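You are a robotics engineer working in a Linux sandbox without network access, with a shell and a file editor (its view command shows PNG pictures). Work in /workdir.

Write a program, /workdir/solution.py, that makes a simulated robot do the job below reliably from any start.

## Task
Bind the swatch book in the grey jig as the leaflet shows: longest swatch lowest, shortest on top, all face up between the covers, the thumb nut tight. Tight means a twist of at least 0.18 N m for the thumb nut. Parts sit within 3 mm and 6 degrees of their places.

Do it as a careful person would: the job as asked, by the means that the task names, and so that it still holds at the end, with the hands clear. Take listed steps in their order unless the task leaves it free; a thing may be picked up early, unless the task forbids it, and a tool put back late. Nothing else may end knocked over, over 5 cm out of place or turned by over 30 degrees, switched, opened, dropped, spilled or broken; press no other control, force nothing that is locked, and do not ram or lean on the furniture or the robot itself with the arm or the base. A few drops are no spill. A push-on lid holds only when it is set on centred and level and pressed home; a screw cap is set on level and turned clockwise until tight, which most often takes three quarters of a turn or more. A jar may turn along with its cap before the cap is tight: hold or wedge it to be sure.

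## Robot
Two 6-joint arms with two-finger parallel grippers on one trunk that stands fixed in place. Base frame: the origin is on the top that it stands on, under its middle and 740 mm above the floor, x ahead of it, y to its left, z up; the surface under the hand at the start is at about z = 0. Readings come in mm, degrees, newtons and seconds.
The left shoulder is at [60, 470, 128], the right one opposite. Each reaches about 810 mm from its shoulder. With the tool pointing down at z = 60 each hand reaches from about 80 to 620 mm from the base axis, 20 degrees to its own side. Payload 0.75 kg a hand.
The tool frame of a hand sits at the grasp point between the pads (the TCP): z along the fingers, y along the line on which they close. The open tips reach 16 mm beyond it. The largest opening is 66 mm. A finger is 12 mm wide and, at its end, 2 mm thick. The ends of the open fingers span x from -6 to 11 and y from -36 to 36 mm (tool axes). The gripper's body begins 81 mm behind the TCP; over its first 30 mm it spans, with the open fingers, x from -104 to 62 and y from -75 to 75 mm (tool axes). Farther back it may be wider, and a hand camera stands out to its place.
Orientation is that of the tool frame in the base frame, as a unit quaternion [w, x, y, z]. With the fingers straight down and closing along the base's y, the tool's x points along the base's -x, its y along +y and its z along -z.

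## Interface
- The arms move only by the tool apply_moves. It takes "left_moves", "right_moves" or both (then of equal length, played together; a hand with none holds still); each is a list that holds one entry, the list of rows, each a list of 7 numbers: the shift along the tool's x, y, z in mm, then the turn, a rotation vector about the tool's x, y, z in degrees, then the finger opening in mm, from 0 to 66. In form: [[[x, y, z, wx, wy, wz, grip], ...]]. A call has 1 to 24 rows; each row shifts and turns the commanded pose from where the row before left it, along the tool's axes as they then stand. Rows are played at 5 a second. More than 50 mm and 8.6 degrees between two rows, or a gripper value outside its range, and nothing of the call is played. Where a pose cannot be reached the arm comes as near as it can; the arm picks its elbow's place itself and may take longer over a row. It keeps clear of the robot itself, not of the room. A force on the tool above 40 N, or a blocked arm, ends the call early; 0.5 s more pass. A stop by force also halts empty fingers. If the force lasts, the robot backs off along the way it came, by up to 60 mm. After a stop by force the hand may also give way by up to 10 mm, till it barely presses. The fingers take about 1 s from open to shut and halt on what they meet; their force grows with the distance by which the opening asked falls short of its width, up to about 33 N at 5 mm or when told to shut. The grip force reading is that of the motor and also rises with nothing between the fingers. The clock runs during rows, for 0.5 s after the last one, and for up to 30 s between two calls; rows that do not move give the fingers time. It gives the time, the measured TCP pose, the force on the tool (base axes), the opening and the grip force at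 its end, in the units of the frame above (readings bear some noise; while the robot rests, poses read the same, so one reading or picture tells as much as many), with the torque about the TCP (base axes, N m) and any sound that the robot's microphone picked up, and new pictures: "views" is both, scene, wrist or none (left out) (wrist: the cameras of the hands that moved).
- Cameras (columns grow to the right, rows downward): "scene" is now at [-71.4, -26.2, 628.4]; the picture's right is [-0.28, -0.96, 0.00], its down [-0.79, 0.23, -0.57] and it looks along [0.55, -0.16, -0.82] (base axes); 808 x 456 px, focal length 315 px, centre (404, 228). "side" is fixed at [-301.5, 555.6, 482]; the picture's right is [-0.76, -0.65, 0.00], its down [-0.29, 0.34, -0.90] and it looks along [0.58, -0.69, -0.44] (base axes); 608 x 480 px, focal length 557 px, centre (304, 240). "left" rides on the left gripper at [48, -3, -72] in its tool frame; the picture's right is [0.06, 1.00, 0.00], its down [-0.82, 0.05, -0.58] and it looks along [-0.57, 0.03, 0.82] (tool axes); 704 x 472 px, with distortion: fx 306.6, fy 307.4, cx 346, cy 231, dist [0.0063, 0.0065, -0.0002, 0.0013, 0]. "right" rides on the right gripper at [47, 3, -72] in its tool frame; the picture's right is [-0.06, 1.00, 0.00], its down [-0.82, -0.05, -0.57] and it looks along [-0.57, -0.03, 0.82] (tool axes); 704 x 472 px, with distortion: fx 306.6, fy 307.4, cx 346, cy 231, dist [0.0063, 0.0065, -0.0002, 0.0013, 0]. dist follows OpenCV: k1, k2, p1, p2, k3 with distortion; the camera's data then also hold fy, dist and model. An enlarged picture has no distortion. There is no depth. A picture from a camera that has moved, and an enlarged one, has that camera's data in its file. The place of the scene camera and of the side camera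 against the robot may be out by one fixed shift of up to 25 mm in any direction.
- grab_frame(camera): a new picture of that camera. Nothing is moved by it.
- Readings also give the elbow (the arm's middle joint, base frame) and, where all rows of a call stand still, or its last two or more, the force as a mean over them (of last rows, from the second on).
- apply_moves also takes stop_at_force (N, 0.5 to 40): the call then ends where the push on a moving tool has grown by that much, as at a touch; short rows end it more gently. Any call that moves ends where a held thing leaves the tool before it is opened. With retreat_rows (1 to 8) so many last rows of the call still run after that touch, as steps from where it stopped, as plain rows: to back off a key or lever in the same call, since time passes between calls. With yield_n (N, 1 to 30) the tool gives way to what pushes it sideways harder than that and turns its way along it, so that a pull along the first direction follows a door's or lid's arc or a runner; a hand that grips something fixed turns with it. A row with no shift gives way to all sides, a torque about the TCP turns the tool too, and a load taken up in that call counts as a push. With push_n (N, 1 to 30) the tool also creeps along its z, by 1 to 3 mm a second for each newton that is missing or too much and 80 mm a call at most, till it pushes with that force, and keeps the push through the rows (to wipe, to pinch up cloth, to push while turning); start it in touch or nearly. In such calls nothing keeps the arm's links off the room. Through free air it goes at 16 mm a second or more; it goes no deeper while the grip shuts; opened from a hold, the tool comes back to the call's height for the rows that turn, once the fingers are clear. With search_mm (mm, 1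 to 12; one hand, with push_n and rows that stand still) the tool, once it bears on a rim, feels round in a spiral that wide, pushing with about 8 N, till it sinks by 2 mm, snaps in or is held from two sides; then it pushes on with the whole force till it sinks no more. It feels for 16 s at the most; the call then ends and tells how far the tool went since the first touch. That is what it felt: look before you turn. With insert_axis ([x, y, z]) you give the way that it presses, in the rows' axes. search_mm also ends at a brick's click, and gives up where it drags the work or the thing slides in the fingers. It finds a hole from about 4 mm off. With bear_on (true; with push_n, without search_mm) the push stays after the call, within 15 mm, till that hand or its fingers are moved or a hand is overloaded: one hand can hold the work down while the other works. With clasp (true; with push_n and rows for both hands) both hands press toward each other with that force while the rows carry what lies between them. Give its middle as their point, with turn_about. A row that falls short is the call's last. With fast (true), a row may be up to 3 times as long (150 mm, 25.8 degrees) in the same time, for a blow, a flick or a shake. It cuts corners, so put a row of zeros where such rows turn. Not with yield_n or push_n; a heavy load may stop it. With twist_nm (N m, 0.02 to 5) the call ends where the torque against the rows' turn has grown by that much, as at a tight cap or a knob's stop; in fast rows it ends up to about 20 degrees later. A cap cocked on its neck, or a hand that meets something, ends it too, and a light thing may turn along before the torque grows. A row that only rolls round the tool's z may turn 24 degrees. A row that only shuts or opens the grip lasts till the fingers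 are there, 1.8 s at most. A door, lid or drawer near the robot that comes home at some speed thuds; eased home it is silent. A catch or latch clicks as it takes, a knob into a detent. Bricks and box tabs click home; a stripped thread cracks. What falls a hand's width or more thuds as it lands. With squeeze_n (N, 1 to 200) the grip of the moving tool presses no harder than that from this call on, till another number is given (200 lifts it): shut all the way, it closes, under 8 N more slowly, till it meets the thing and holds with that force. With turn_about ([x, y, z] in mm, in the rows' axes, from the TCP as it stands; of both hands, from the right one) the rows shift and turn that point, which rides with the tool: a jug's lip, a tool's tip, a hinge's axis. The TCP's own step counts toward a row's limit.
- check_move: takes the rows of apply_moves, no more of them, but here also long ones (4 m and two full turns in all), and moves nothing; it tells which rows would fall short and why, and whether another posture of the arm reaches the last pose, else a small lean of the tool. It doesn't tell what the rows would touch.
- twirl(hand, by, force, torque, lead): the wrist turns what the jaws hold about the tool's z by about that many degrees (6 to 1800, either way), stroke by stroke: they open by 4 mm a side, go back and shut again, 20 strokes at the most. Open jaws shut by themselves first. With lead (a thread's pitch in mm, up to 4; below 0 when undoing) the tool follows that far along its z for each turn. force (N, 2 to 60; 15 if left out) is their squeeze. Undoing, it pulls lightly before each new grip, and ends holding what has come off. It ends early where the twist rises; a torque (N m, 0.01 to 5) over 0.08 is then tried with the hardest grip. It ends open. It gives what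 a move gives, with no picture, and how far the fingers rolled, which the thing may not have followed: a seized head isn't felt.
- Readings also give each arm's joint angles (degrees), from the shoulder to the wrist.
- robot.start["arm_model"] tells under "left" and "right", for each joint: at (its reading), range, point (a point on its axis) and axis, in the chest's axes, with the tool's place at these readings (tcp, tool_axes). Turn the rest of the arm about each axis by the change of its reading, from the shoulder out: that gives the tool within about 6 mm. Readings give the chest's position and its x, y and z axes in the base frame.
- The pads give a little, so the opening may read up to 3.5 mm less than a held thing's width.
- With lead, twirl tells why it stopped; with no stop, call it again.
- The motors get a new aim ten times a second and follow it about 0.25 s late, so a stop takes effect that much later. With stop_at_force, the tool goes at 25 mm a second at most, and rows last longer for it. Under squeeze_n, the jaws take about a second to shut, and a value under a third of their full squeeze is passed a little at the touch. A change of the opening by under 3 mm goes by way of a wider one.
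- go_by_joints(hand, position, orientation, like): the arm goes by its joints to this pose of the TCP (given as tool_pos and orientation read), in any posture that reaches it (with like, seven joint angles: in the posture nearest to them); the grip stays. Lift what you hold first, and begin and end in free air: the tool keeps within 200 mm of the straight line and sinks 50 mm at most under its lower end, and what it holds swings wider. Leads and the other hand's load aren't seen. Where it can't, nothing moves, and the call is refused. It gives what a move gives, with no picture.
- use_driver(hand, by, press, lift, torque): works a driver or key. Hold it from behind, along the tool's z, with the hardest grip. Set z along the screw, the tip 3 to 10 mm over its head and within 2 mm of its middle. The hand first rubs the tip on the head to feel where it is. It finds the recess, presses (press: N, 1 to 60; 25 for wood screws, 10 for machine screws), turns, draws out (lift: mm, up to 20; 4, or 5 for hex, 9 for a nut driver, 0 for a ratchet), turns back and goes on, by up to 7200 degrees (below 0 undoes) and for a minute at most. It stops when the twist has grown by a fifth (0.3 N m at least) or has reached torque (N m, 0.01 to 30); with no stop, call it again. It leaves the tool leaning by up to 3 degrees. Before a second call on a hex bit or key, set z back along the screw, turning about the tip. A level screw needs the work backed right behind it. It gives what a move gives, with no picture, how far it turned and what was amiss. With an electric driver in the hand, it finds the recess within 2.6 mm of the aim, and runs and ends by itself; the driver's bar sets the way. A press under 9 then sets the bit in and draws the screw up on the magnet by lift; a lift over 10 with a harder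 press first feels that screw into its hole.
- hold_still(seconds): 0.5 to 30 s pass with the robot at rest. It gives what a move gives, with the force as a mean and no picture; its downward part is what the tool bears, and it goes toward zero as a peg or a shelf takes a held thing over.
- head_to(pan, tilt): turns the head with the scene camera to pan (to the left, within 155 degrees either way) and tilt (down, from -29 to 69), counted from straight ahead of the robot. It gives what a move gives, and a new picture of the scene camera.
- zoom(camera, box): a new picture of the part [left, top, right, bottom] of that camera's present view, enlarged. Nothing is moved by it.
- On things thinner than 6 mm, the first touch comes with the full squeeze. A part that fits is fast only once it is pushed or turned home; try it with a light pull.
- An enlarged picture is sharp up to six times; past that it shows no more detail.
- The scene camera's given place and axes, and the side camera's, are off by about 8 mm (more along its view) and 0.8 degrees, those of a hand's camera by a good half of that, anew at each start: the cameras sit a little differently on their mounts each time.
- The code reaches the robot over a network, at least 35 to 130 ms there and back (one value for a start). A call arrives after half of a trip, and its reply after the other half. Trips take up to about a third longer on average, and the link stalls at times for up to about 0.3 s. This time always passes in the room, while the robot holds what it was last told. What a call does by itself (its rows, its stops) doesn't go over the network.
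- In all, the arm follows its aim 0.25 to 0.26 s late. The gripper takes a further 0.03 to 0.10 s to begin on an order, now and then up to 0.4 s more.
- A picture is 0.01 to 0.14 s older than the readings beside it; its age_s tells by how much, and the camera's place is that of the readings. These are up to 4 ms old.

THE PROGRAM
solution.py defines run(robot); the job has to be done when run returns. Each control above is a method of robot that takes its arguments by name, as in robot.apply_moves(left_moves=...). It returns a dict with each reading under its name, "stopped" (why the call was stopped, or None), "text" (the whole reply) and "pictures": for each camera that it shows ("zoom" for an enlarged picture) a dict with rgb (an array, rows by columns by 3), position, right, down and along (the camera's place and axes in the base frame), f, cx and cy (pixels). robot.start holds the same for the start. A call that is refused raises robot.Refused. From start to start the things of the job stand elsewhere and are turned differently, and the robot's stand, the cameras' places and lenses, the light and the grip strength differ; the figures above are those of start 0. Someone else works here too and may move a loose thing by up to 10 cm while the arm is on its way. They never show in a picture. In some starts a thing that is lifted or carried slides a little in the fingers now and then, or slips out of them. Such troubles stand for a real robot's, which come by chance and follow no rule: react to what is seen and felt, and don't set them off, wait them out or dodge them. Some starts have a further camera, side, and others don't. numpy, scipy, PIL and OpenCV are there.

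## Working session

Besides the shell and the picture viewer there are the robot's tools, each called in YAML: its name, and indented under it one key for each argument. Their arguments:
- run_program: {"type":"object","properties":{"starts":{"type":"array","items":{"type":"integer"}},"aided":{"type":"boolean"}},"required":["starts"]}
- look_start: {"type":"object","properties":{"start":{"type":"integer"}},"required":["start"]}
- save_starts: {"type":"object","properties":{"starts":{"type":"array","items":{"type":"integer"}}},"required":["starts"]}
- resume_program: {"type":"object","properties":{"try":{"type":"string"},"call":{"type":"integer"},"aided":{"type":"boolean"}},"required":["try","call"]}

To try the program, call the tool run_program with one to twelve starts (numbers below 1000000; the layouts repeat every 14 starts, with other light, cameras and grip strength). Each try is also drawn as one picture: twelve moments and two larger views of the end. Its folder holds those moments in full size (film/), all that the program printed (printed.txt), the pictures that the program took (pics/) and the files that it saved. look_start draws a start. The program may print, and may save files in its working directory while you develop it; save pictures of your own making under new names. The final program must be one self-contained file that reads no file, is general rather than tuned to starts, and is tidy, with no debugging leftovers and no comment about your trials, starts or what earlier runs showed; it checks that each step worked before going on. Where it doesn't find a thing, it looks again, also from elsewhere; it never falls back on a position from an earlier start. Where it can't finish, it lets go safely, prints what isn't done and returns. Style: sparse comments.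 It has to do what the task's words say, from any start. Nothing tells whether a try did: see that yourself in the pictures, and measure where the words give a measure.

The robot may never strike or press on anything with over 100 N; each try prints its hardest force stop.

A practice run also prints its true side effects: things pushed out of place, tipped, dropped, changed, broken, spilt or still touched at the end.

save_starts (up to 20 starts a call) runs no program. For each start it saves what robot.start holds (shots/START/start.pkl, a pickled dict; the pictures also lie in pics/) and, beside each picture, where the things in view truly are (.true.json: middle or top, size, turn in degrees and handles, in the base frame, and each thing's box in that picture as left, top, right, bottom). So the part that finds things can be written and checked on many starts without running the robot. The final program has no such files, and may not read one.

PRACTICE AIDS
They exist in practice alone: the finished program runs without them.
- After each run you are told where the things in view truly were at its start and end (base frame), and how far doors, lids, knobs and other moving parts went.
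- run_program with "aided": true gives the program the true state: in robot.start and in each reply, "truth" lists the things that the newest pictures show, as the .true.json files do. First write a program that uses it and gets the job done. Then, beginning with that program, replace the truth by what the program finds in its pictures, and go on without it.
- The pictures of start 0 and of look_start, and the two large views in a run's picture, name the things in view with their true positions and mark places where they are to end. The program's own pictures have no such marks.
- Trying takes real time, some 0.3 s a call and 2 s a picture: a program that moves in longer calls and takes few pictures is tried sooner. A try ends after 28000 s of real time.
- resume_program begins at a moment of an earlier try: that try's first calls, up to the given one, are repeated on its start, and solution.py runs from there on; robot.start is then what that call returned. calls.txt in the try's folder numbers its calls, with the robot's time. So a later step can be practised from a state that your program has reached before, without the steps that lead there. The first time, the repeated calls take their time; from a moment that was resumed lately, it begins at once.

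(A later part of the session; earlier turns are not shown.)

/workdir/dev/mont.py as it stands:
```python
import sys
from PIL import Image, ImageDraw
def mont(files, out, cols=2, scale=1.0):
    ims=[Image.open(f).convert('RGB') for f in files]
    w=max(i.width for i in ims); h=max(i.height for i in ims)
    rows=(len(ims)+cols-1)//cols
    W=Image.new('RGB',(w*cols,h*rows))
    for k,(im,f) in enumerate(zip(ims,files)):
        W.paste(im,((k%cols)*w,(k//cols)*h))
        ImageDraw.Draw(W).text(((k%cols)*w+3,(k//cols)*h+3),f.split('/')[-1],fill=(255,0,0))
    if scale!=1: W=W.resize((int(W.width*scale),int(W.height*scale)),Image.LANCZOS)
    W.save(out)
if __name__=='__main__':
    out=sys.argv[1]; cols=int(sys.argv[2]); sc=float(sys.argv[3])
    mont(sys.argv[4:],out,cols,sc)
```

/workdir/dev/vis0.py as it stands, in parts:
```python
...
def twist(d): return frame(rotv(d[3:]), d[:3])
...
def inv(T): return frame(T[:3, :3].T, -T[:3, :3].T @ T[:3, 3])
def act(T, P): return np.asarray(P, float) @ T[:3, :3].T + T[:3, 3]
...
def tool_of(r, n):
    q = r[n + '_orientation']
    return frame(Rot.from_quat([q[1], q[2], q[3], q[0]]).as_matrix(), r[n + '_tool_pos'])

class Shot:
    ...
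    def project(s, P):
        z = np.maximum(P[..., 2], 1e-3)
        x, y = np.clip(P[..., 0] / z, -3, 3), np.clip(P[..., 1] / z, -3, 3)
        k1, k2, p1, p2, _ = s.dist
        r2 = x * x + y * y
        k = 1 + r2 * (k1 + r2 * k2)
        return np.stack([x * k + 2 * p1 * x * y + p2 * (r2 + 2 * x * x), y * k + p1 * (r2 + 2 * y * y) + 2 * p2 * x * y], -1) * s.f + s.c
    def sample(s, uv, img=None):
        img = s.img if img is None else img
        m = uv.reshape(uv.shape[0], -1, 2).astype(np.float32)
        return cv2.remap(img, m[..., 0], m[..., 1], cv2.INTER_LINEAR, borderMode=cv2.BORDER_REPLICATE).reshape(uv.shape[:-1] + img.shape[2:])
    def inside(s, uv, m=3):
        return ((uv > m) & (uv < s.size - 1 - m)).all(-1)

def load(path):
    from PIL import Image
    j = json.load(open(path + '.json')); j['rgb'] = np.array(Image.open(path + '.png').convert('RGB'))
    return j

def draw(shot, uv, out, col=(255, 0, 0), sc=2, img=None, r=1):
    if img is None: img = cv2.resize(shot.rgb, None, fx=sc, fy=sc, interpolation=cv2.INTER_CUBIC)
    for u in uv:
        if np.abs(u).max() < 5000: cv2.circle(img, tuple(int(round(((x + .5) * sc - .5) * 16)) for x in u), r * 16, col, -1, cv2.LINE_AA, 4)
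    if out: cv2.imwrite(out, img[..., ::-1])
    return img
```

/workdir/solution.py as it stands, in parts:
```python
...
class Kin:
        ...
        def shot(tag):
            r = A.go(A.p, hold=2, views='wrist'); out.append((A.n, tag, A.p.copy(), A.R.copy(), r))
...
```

```bash
cd /workdir; python3 -c "
import pickle,json,glob,os
for i in sorted(int(d) for d in os.listdir('shots')):
    s=pickle.load(open(f'shots/{i}/start.pkl','rb'))
    T={}
    for f in glob.glob(f'shots/{i}/pics/*.true.json'):
        for t in json.load(open(f))['things']: T[t['name']]=t
    print(i,i%14,list(s['pictures'])[3:],T['back cover']['centre'],T['back cover']['tilt'],T['thumb nut']['centre'],T['grey swatch']['centre'],[n for n,t in T.items() if t['tilt']],s['pictures']['left']['f'],s['pictures']['left']['rgb'].shape, s['left_tool_pos'],s['right_tool_pos'])
"; python3 dev/mont.py pics/a.png 3 0.66 shots/{14,15,16,18,19,20,21,22,23,24,25,26}/pics/000_scene.png
```

```text
0 0 ['side'] [427.0, 163.0, 43.0] 0 [431.0, -394.0, 8.0] [246.0, -333.0, 18.0] [] 306.6 (472, 704, 3) [349.1, 46.0, 231.5] [305.5, -285.9, 322.9]
1 1 ['side'] [456.0, 215.0, 43.0] 0 [501.0, -196.0, 8.0] [255.0, -198.0, 18.0] [] 306.6 (472, 704, 3) [311.4, 167.5, 233.8] [262.4, -120.5, 288.1]
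2 2 ['side'] [488.0, 282.0, 38.0] 28 [426.0, -209.0, 8.0] [227.0, -164.0, 18.0] ['back cover'] 306.6 (472, 704, 3) [349.3, 229.5, 254.2] [330.1, -123.4, 257.4]
3 3 ['side'] [453.0, 165.0, 43.0] 0 [484.0, -252.0, 8.0] [289.0, -230.0, 18.0] [] 306.6 (472, 704, 3) [330.6, 122.7, 232.9] [314.3, -159.4, 233.7]
4 4 ['side'] [409.0, 121.0, 43.0] 0 [468.0, -334.0, 8.0] [244.0, -279.0, 18.0] [] 306.6 (472, 704, 3) [347.0, 61.9, 231.6] [343.1, -296.0, 281.9]
5 5 ['side'] [450.0, 98.0, 43.0] 0 [424.0, -359.0, 8.0] [231.0, -291.0, 18.0] [] 306.6 (472, 704, 3) [345.2, 71.0, 231.5] [302.7, -183.1, 280.4]
6 6 ['side'] [384.0, 255.0, 43.0] 0 [467.0, -248.0, 8.0] [241.0, -181.0, 18.0] [] 306.6 (472, 704, 3) [314.9, 160.8, 233.2] [341.7, -84.7, 232.5]
7 7 ['side'] [357.0, 229.0, 43.0] 0 [392.0, -350.0, 8.0] [244.0, -258.0, 18.0] [] 306.6 (472, 704, 3) [343.6, 80.3, 231.7] [356.6, -216.6, 233.6]
8 8 ['side'] [425.0, 150.0, 43.0] 0 [421.0, -360.0, 8.0] [271.0, -327.0, 18.0] [] 306.6 (472, 704, 3) [344.9, 74.0, 231.7] [309.9, -280.8, 291.8]
9 9 ['side'] [466.0, 265.0, 43.0] 0 [497.0, -225.0, 8.0] [228.0, -143.0, 18.0] [] 306.6 (472, 704, 3) [345.3, 235.6, 234.0] [337.6, -99.5, 253.1]
10 10 ['side'] [458.0, 149.0, 43.0] 0 [432.0, -360.0, 8.0] [254.0, -276.0, 18.0] [] 306.6 (472, 704, 3) [350.8, 41.6, 231.7] [350.4, -226.7, 234.1]
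11 11 ['side'] [398.0, 329.0, 43.0] 0 [473.0, -154.0, 8.0] [202.0, -171.0, 18.0] [] 306.6 (472, 704, 3) [290.6, 202.9, 300.1] [346.7, -58.2, 231.9]
12 12 ['side'] [451.0, 117.0, 43.0] 0 [410.0, -373.0, 8.0] [237.0, -342.0, 18.0] [] 306.6 (472, 704, 3) [287.8, 13.5, 231.3] [396.5, -416.7, 284.3]
13 13 ['side'] [444.0, 224.0, 43.0] 0 [376.0, -346.0, 8.0] [225.0, -279.0, 18.0] [] 306.6 (472, 704, 3) [337.9, 103.3, 232.2] [285.9, -207.8, 295.3]
14 0 ['side'] [427.0, 163.0, 43.0] 0 [431.0, -394.0, 8.0] [246.0, -333.0, 18.0] [] 306.6 (472, 704, 3) [300.3, 470.5, 316.7] [273.8, -224.6, 323.1]
15 1 ['side'] [456.0, 215.0, 43.0] 0 [501.0, -196.0, 8.0] [255.0, -198.0, 18.0] [] 306.6 (472, 704, 3) [326.2, 136.9, 280.0] [338.0, -96.6, 232.5]
16 2 ['side'] [488.0, 282.0, 38.0] 28 [426.0, -209.0, 8.0] [227.0, -164.0, 18.0] ['back cover'] 306.6 (472, 704, 3) [307.6, 174.0, 233.9] [333.1, -115.7, 254.7]
17 3 ['side'] [453.0, 165.0, 43.0] 0 [484.0, -252.0, 8.0] [289.0, -230.0, 18.0] [] 306.6 (472, 704, 3) [341.9, 88.1, 263.4] [315.8, -155.7, 233.5]
18 4 ['side'] [409.0, 121.0, 43.0] 0 [468.0, -334.0, 8.0] [244.0, -279.0, 18.0] [] 306.6 (472, 704, 3) [349.3, 46.5, 231.5] [358.5, -214.0, 233.5]
19 5 ['side'] [449.0, 98.0, 43.0] 0 [424.0, -359.0, 8.0] [231.0, -291.0, 18.0] [] 306.6 (472, 704, 3) [350.1, 43.5, 231.3] [331.4, -254.9, 255.2]
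20 6 ['side'] [384.0, 255.0, 43.0] 0 [467.0, -248.0, 8.0] [241.0, -181.0, 18.0] [] 306.6 (472, 704, 3) [304.6, 179.4, 233.3] [332.1, -118.0, 233.0]
21 7 ['side'] [357.0, 229.0, 43.0] 0 [392.0, -350.0, 8.0] [244.0, -258.0, 18.0] [] 306.6 (472, 704, 3) [283.8, 53.5, 261.4] [276.0, -221.7, 312.6]
22 8 ['side'] [425.0, 150.0, 43.0] 0 [421.0, -360.0, 8.0] [271.0, -327.0, 18.0] [] 306.6 (472, 704, 3) [283.3, 55.2, 260.5] [319.2, -270.6, 302.9]
23 9 ['side'] [466.0, 265.0, 43.0] 0 [497.0, -225.0, 8.0] [228.0, -143.0, 18.0] [] 306.6 (472, 704, 3) [315.9, 158.6, 233.2] [336.3, -105.1, 232.8]
24 10 ['side'] [458.0, 149.0, 43.0] 0 [432.0, -360.0, 8.0] [254.0, -276.0, 18.0] [] 306.6 (472, 704, 3) [338.8, 99.1, 232.5] [286.6, -207.2, 291.6]
25 11 ['side'] [398.0, 329.0, 43.0] 0 [473.0, -154.0, 8.0] [202.0, -171.0, 18.0] [] 306.6 (472, 704, 3) [339.9, 243.4, 234.3] [333.0, -114.2, 232.7]
26 12 ['side'] [451.0, 117.0, 43.0] 0 [410.0, -373.0, 8.0] [237.0, -342.0, 18.0] [] 306.6 (472, 704, 3) [288.4, 4.5, 231.7] [312.1, -278.9, 326.5]
27 13 ['side'] [444.0, 224.0, 43.0] 0 [376.0, -346.0, 8.0] [225.0, -279.0, 18.0] [] 306.6 (472, 704, 3) [347.2, 62.9, 231.6] [308.4, -171.8, 265.4]
30 2 ['side'] [487.0, 282.0, 38.0] 28 [426.0, -209.0, 8.0] [228.0, -164.0, 18.0] ['back cover'] 306.6 (472, 704, 3) [344.0, 236.8, 233.7] [344.2, -69.7, 231.7]
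44 2 ['side'] [488.0, 282.0, 38.0] 28 [426.0, -209.0, 8.0] [227.0, -164.0, 18.0] ['back cover'] 306.6 (472, 704, 3) [315.4, 159.0, 278.5] [329.9, -122.6, 232.7]
58 2 ['side'] [487.0, 282.0, 38.0] 28 [426.0, -209.0, 8.0] [228.0, -164.0, 18.0] ['back cover'] 306.6 (472, 704, 3) [354.7, 220.6, 233.7] [343.8, -71.8, 231.8]
1003 9 ['side'] [466.0, 265.0, 43.0] 0 [497.0, -225.0, 8.0] [228.0, -143.0, 18.0] [] 306.6 (472, 704, 3) [305.4, 179.3, 281.8] [336.2, -104.2, 232.4]
50007 13 ['side'] [444.0, 224.0, 43.0] 0 [376.0, -346.0, 8.0] [225.0, -279.0, 18.0] [] 306.6 (472, 704, 3) [337.9, 103.2, 232.2] [288.3, -204.6, 291.0]
700011 11 ['side'] [398.0, 329.0, 43.0] 0 [473.0, -154.0, 8.0] [202.0, -171.0, 18.0] [] 306.6 (472, 704, 3) [412.0, 301.1, 233.5] [342.2, -79.0, 232.1]
```

View /workdir/pics/a.png

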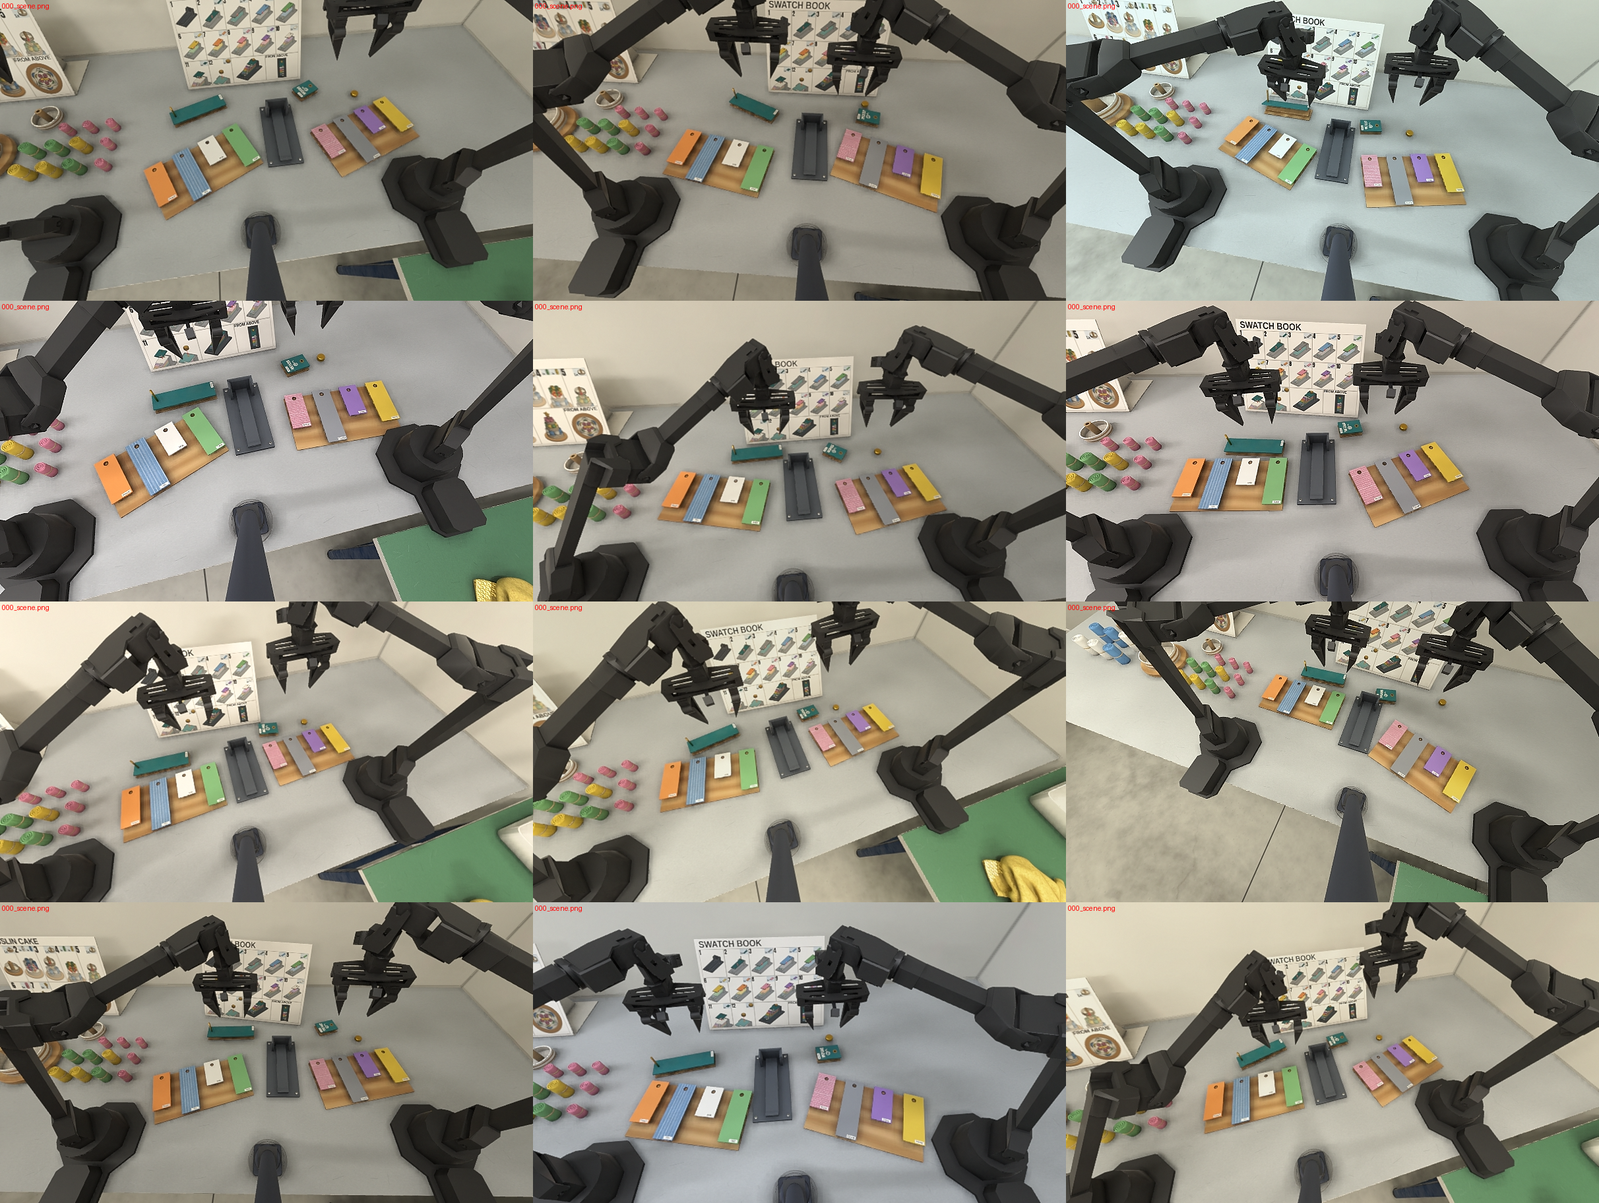

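```bash
cd /workdir; cat > dev/fing.py <<'EOF'
import sys; sys.path.insert(0,'dev')
from vis0 import *
import pickle, os
from scipy.optimize import least_squares
# finger lines for the +y finger, y relative to the inner face
G=dict(xa=5.,xb=-5.,zt=16.,xb2=-12.,th=2.,xa2=12.,y2=16., yb2=0., yt=0.)
def lines(g,w):
    out=[]
    for s in (1,-1):
        A=(g['xa'],s*(w/2+g['yt']),g['zt']);B=(g['xb'],s*(w/2+g['yt']),g['zt']);B2=(g['xb2'],s*(w/2+g['yb2']),-30)
        C=(g['xa'],s*(w/2+g['th']),g['zt']);C2=(g['xa2'],s*(w/2+g['y2']),-14)
        for a,b,n,t0,t1 in ((A,B,8,.25,.85),(B,B2,30,.06,1),(C2,C,20,.0,.92)):
            a,b=np.array(a),np.array(b); t=np.linspace(t0,t1,n)
            out.append((a+t[:,None]*(b-a),np.tile(-s*(b-a)/np.linalg.norm(b-a),(n,1))))
    return np.vstack([o[0] for o in out]),np.vstack([o[1] for o in out]),np.concatenate([[i]*len(o[0]) for i,o in enumerate(out)])
def geom(shot,T,P,Tn):
    uv=shot.project(act(T,P)); t=shot.project(act(T,P+.2*Tn))-uv; t/=np.linalg.norm(t,axis=1)[:,None]
    return uv,np.stack([t[:,1],-t[:,0]],1),t
def measure(shot,T,P,Tn,gid,reach):
    uv,n,t=geom(shot,T,P,Tn)
    s=np.arange(-reach-4,reach+4.1,.5)
    C=shot.sample(uv[:,None,None]+s[None,:,None,None]*n[:,None,None]+np.arange(-1,2)[None,None,:,None]*t[:,None,None]).mean((2,3))
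    d=np.zeros_like(C); d[:,2:-2]=C[:,4:]-C[:,:-4]
    inn=np.roll(C,7,1); sc=d*(inn<85); sc[:,:8]=0
    # first strong rise from inside
    k=np.argmax(sc*np.exp(-.5*(s/reach)**2),1).clip(1,len(s)-2); i=np.arange(len(P))
    a,b,c=d[i,k-1],d[i,k],d[i,k+1]
    off=s[k]+.5*np.clip(.5*(a-c)/np.minimum(a-2*b+c,-1e-6),-1,1)
    return uv+off[:,None]*n,(sc[i,k]>18)&shot.inside(uv+off[:,None]*n,6)
data=[]
for d in sorted(os.listdir('shots'),key=int):
    s=pickle.load(open(f'shots/{d}/start.pkl','rb'))
    for n in ('left','right'):
        sh=Shot(s['pictures'][n]); data.append([d+n,sh,inv(sh.pose)@tool_of(s,n),s[n+'_width']])
L=pickle.load(open('runs/004_start3/log.pkl','rb'))
seq=[r for r in L if r.get('pictures') and r['t']>25]
for r in seq:
    k=list(r['pictures'])[0]; sh=Shot(r['pictures'][k]); 
    if r['left_width']>20: data.append(['seq',sh,inv(sh.pose)@tool_of(r,'left'),r['left_width']])
keys=sorted({d[0] for d in data}); names=list(G)
x=np.r_[list(G.values()),np.zeros(6*len(keys))]
def cam(T,d): return twist(d)@T
def unpack(x): return dict(zip(names,x)),{k:x[len(names)+6*i:][:6] for i,k in enumerate(keys)}
from scipy.sparse import lil_matrix
for reach in (28,20,10,5,3):
    g,D=unpack(x); obs=[]
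    for k,sh,T,w in data:
        P,Tn,gid=lines(g,w); obs.append(measure(sh,cam(T,D[k]),P,Tn,gid,reach*sh.f[0]/306 if reach>5 else reach))
    def res(x):
        g,D=unpack(x); r=[]
        for (k,sh,T,w),(m,ok) in zip(data,obs):
            P,Tn,gid=lines(g,w); uv,n,t=geom(sh,cam(T,D[k]),P,Tn); r.append(((m-uv)*n).sum(1)*ok/max(.4,reach/8))
        for k in keys: r.append(D[k]/np.array([3,3,3,.3,.3,.3]))
        r.append([(g['yb2'])/.5,g['yt']/.5,(g['th']-2)/.2])
        return np.concatenate(r)
    N=len(lines(G,66)[0]); S=lil_matrix((len(res(x)),len(x)),dtype=int); S[:,:len(names)]=1
    for i,d in enumerate(data): j=len(names)+6*keys.index(d[0]); S[i*N:(i+1)*N,j:j+6]=1
    for i in range(len(keys)): S[len(data)*N+6*i:len(data)*N+6*i+6,len(names)+6*i:len(names)+6*i+6]=1
    sol=least_squares(res,x,jac_sparsity=S,loss='soft_l1',max_nfev=25,x_scale='jac'); x=sol.x
    g,D=unpack(x); print(reach,{k:round(float(v),2) for k,v in g.items()},np.median(np.abs(sol.fun)))
A=np.array([D[k] for k in keys]); print(A.mean(0),A.std(0))
for side in ('left','right'):
    B=np.array([D[k] for k in keys if k.endswith(side)]); print(side,B.mean(0),B.std(0))
r=sol.fun[:len(data)*N].reshape(len(data),N)*.4
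print(np.median(r[:68],0)); print(np.median(np.abs(r),1))
for j,i in enumerate((0,1,5,9,len(data)-1,len(data)-7)):
    k,sh,T,w=data[i]; P,Tn,gid=lines(g,w); draw(sh,sh.project(act(cam(T,D[k]),P)),f'pics/f{j}.png',sc=1)
EOF
time python3 dev/fing.py;  python3 dev/mont.py pics/a.png 2 1 pics/f{0,1,2,3,4,5}.png
```

```text
Traceback (most recent call last):
  File "/workdir/dev/fing.py", line 36, in <module>
    seq=[r for r in L if r.get('pictures') and r['t']>25]
                                               ~^^^^^
KeyError: 't'

real	0m3.294s
user	0m1.057s
sys	0m1.016s
```

View /workdir/pics/a.png

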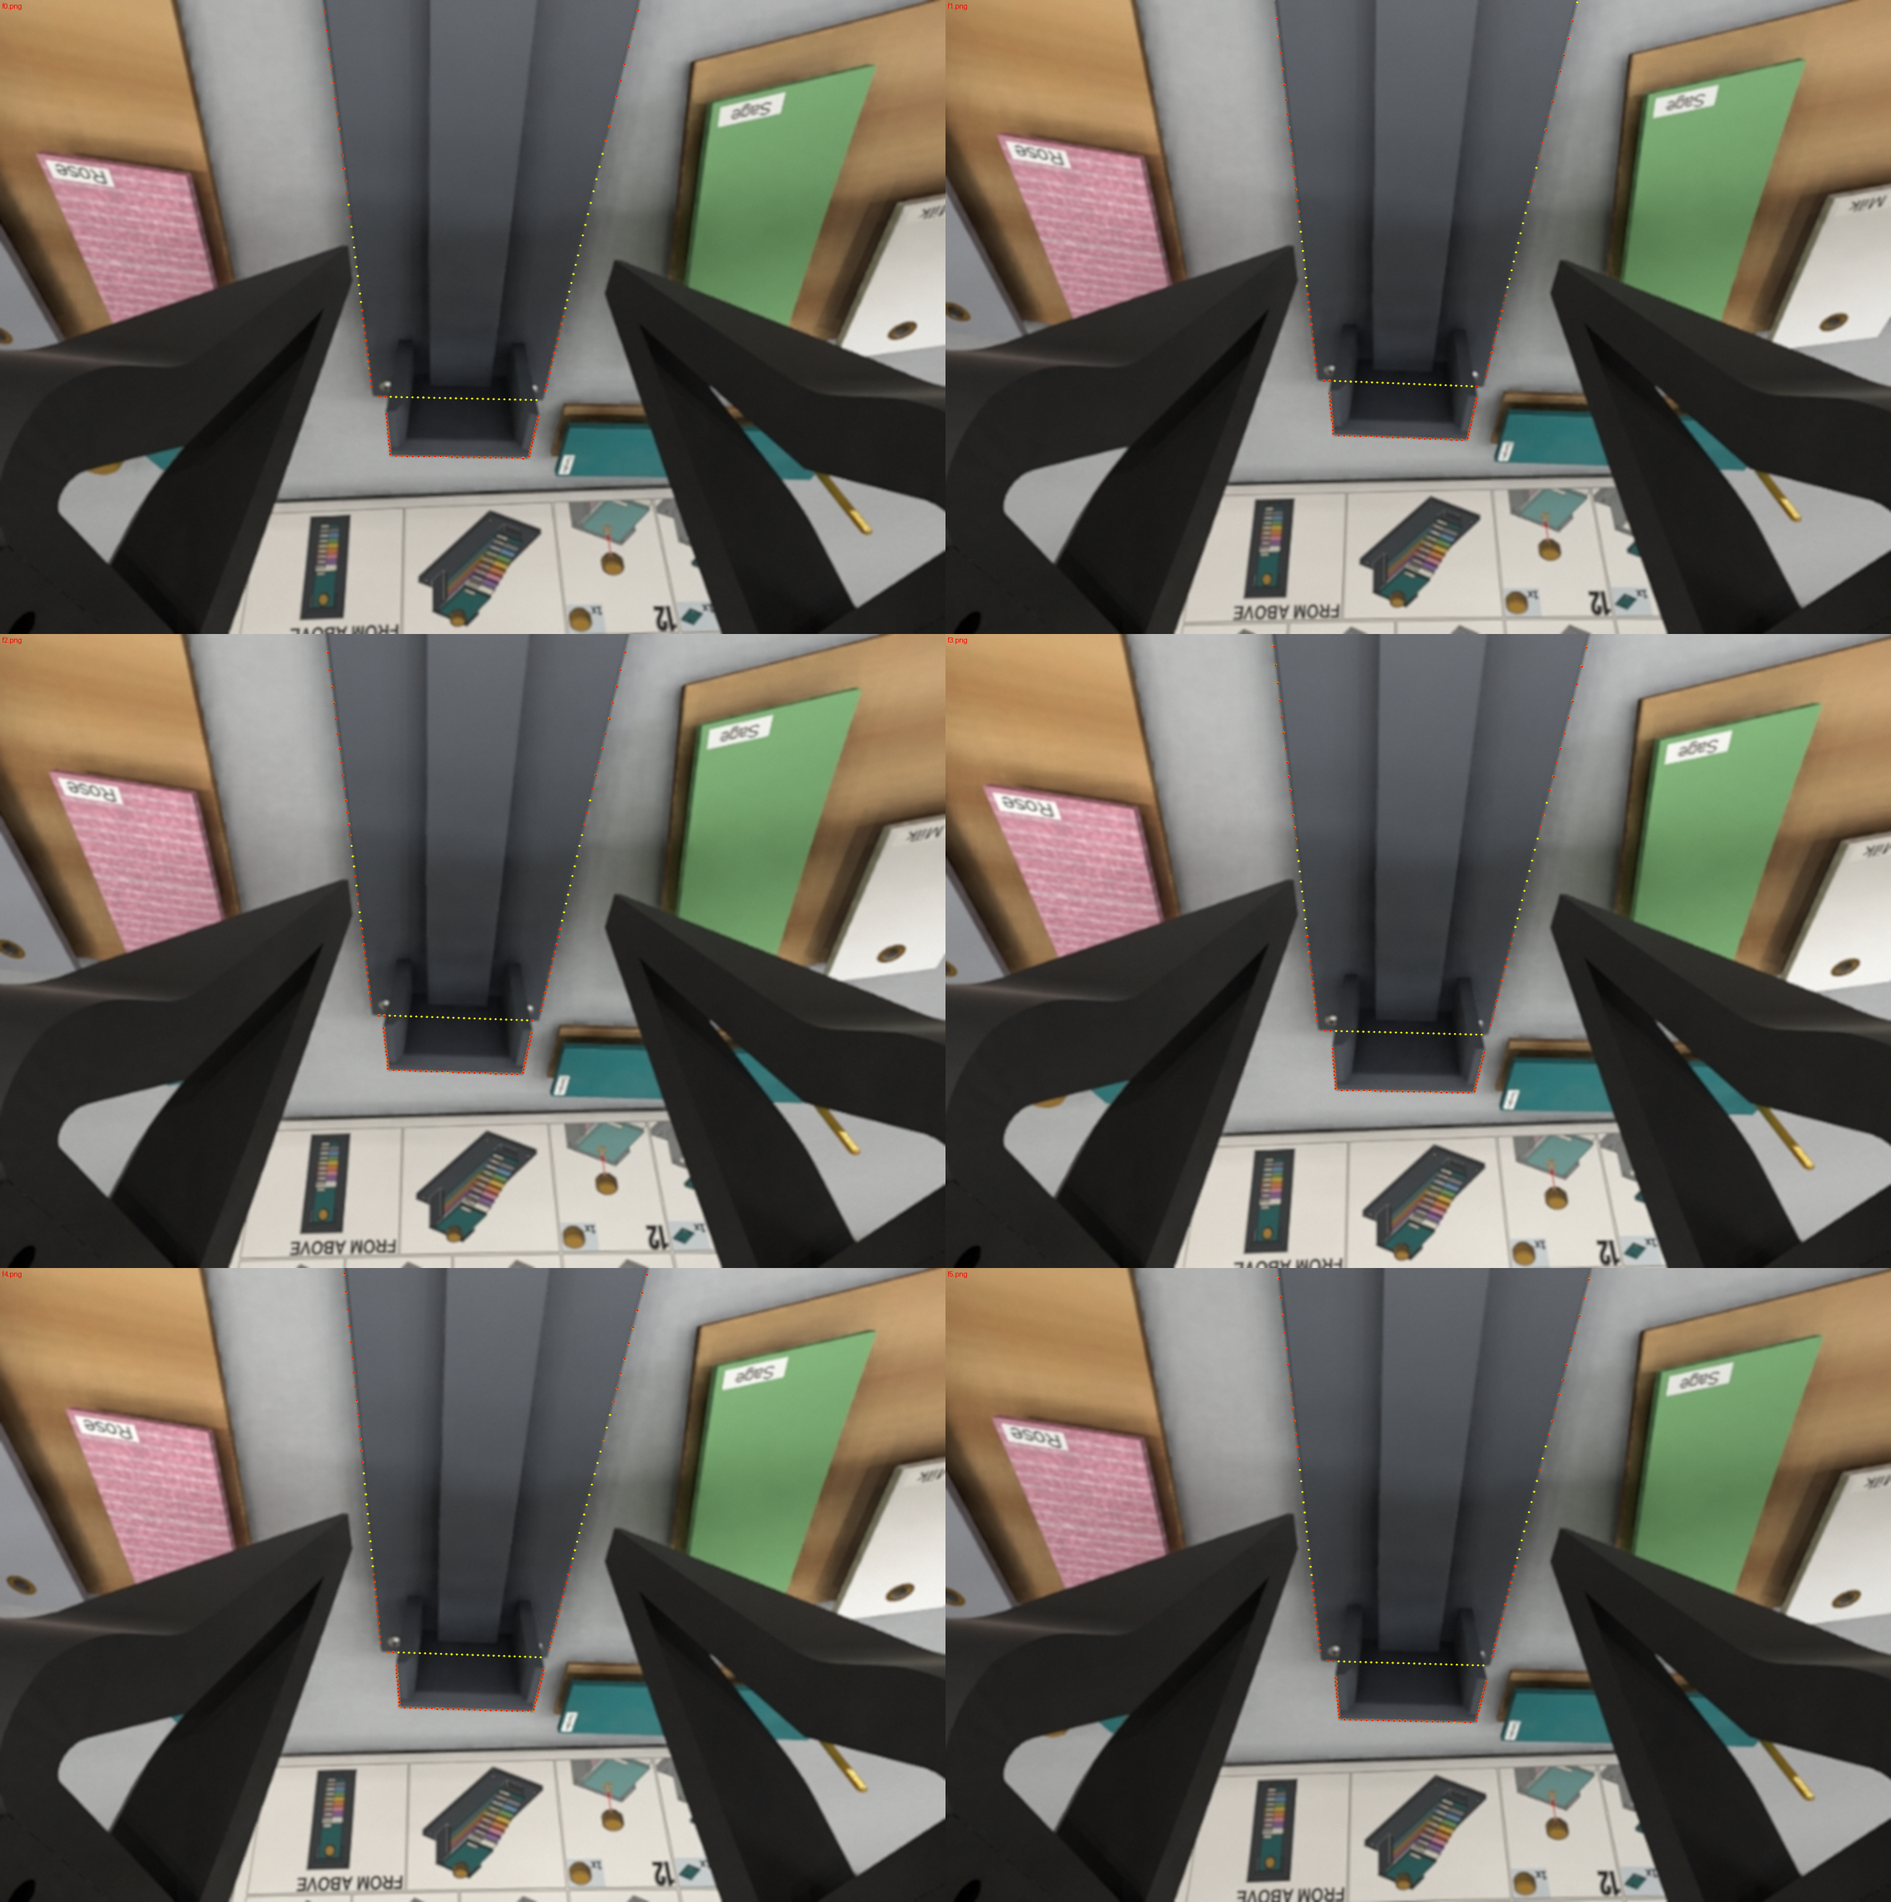

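```bash
cd /workdir; ls; ls dev runs; wc -l dev/*.py solution.py
```

```text
dev
pics
runs
shots
solution.py
start0
dev:
ba0.py
base0.py
fing.py
kin0.py
mont.py
t1.py
vis0.py

runs:
002_start3
003_start3
003_start5
004_start3
005_start17
005_start17_fit.pkl
005_start3
005_start3_fit.pkl
   63 dev/ba0.py
   44 dev/base0.py
   67 dev/fing.py
   31 dev/kin0.py
   15 dev/mont.py
   66 dev/t1.py
   54 dev/vis0.py
   96 solution.py
  436 total
```

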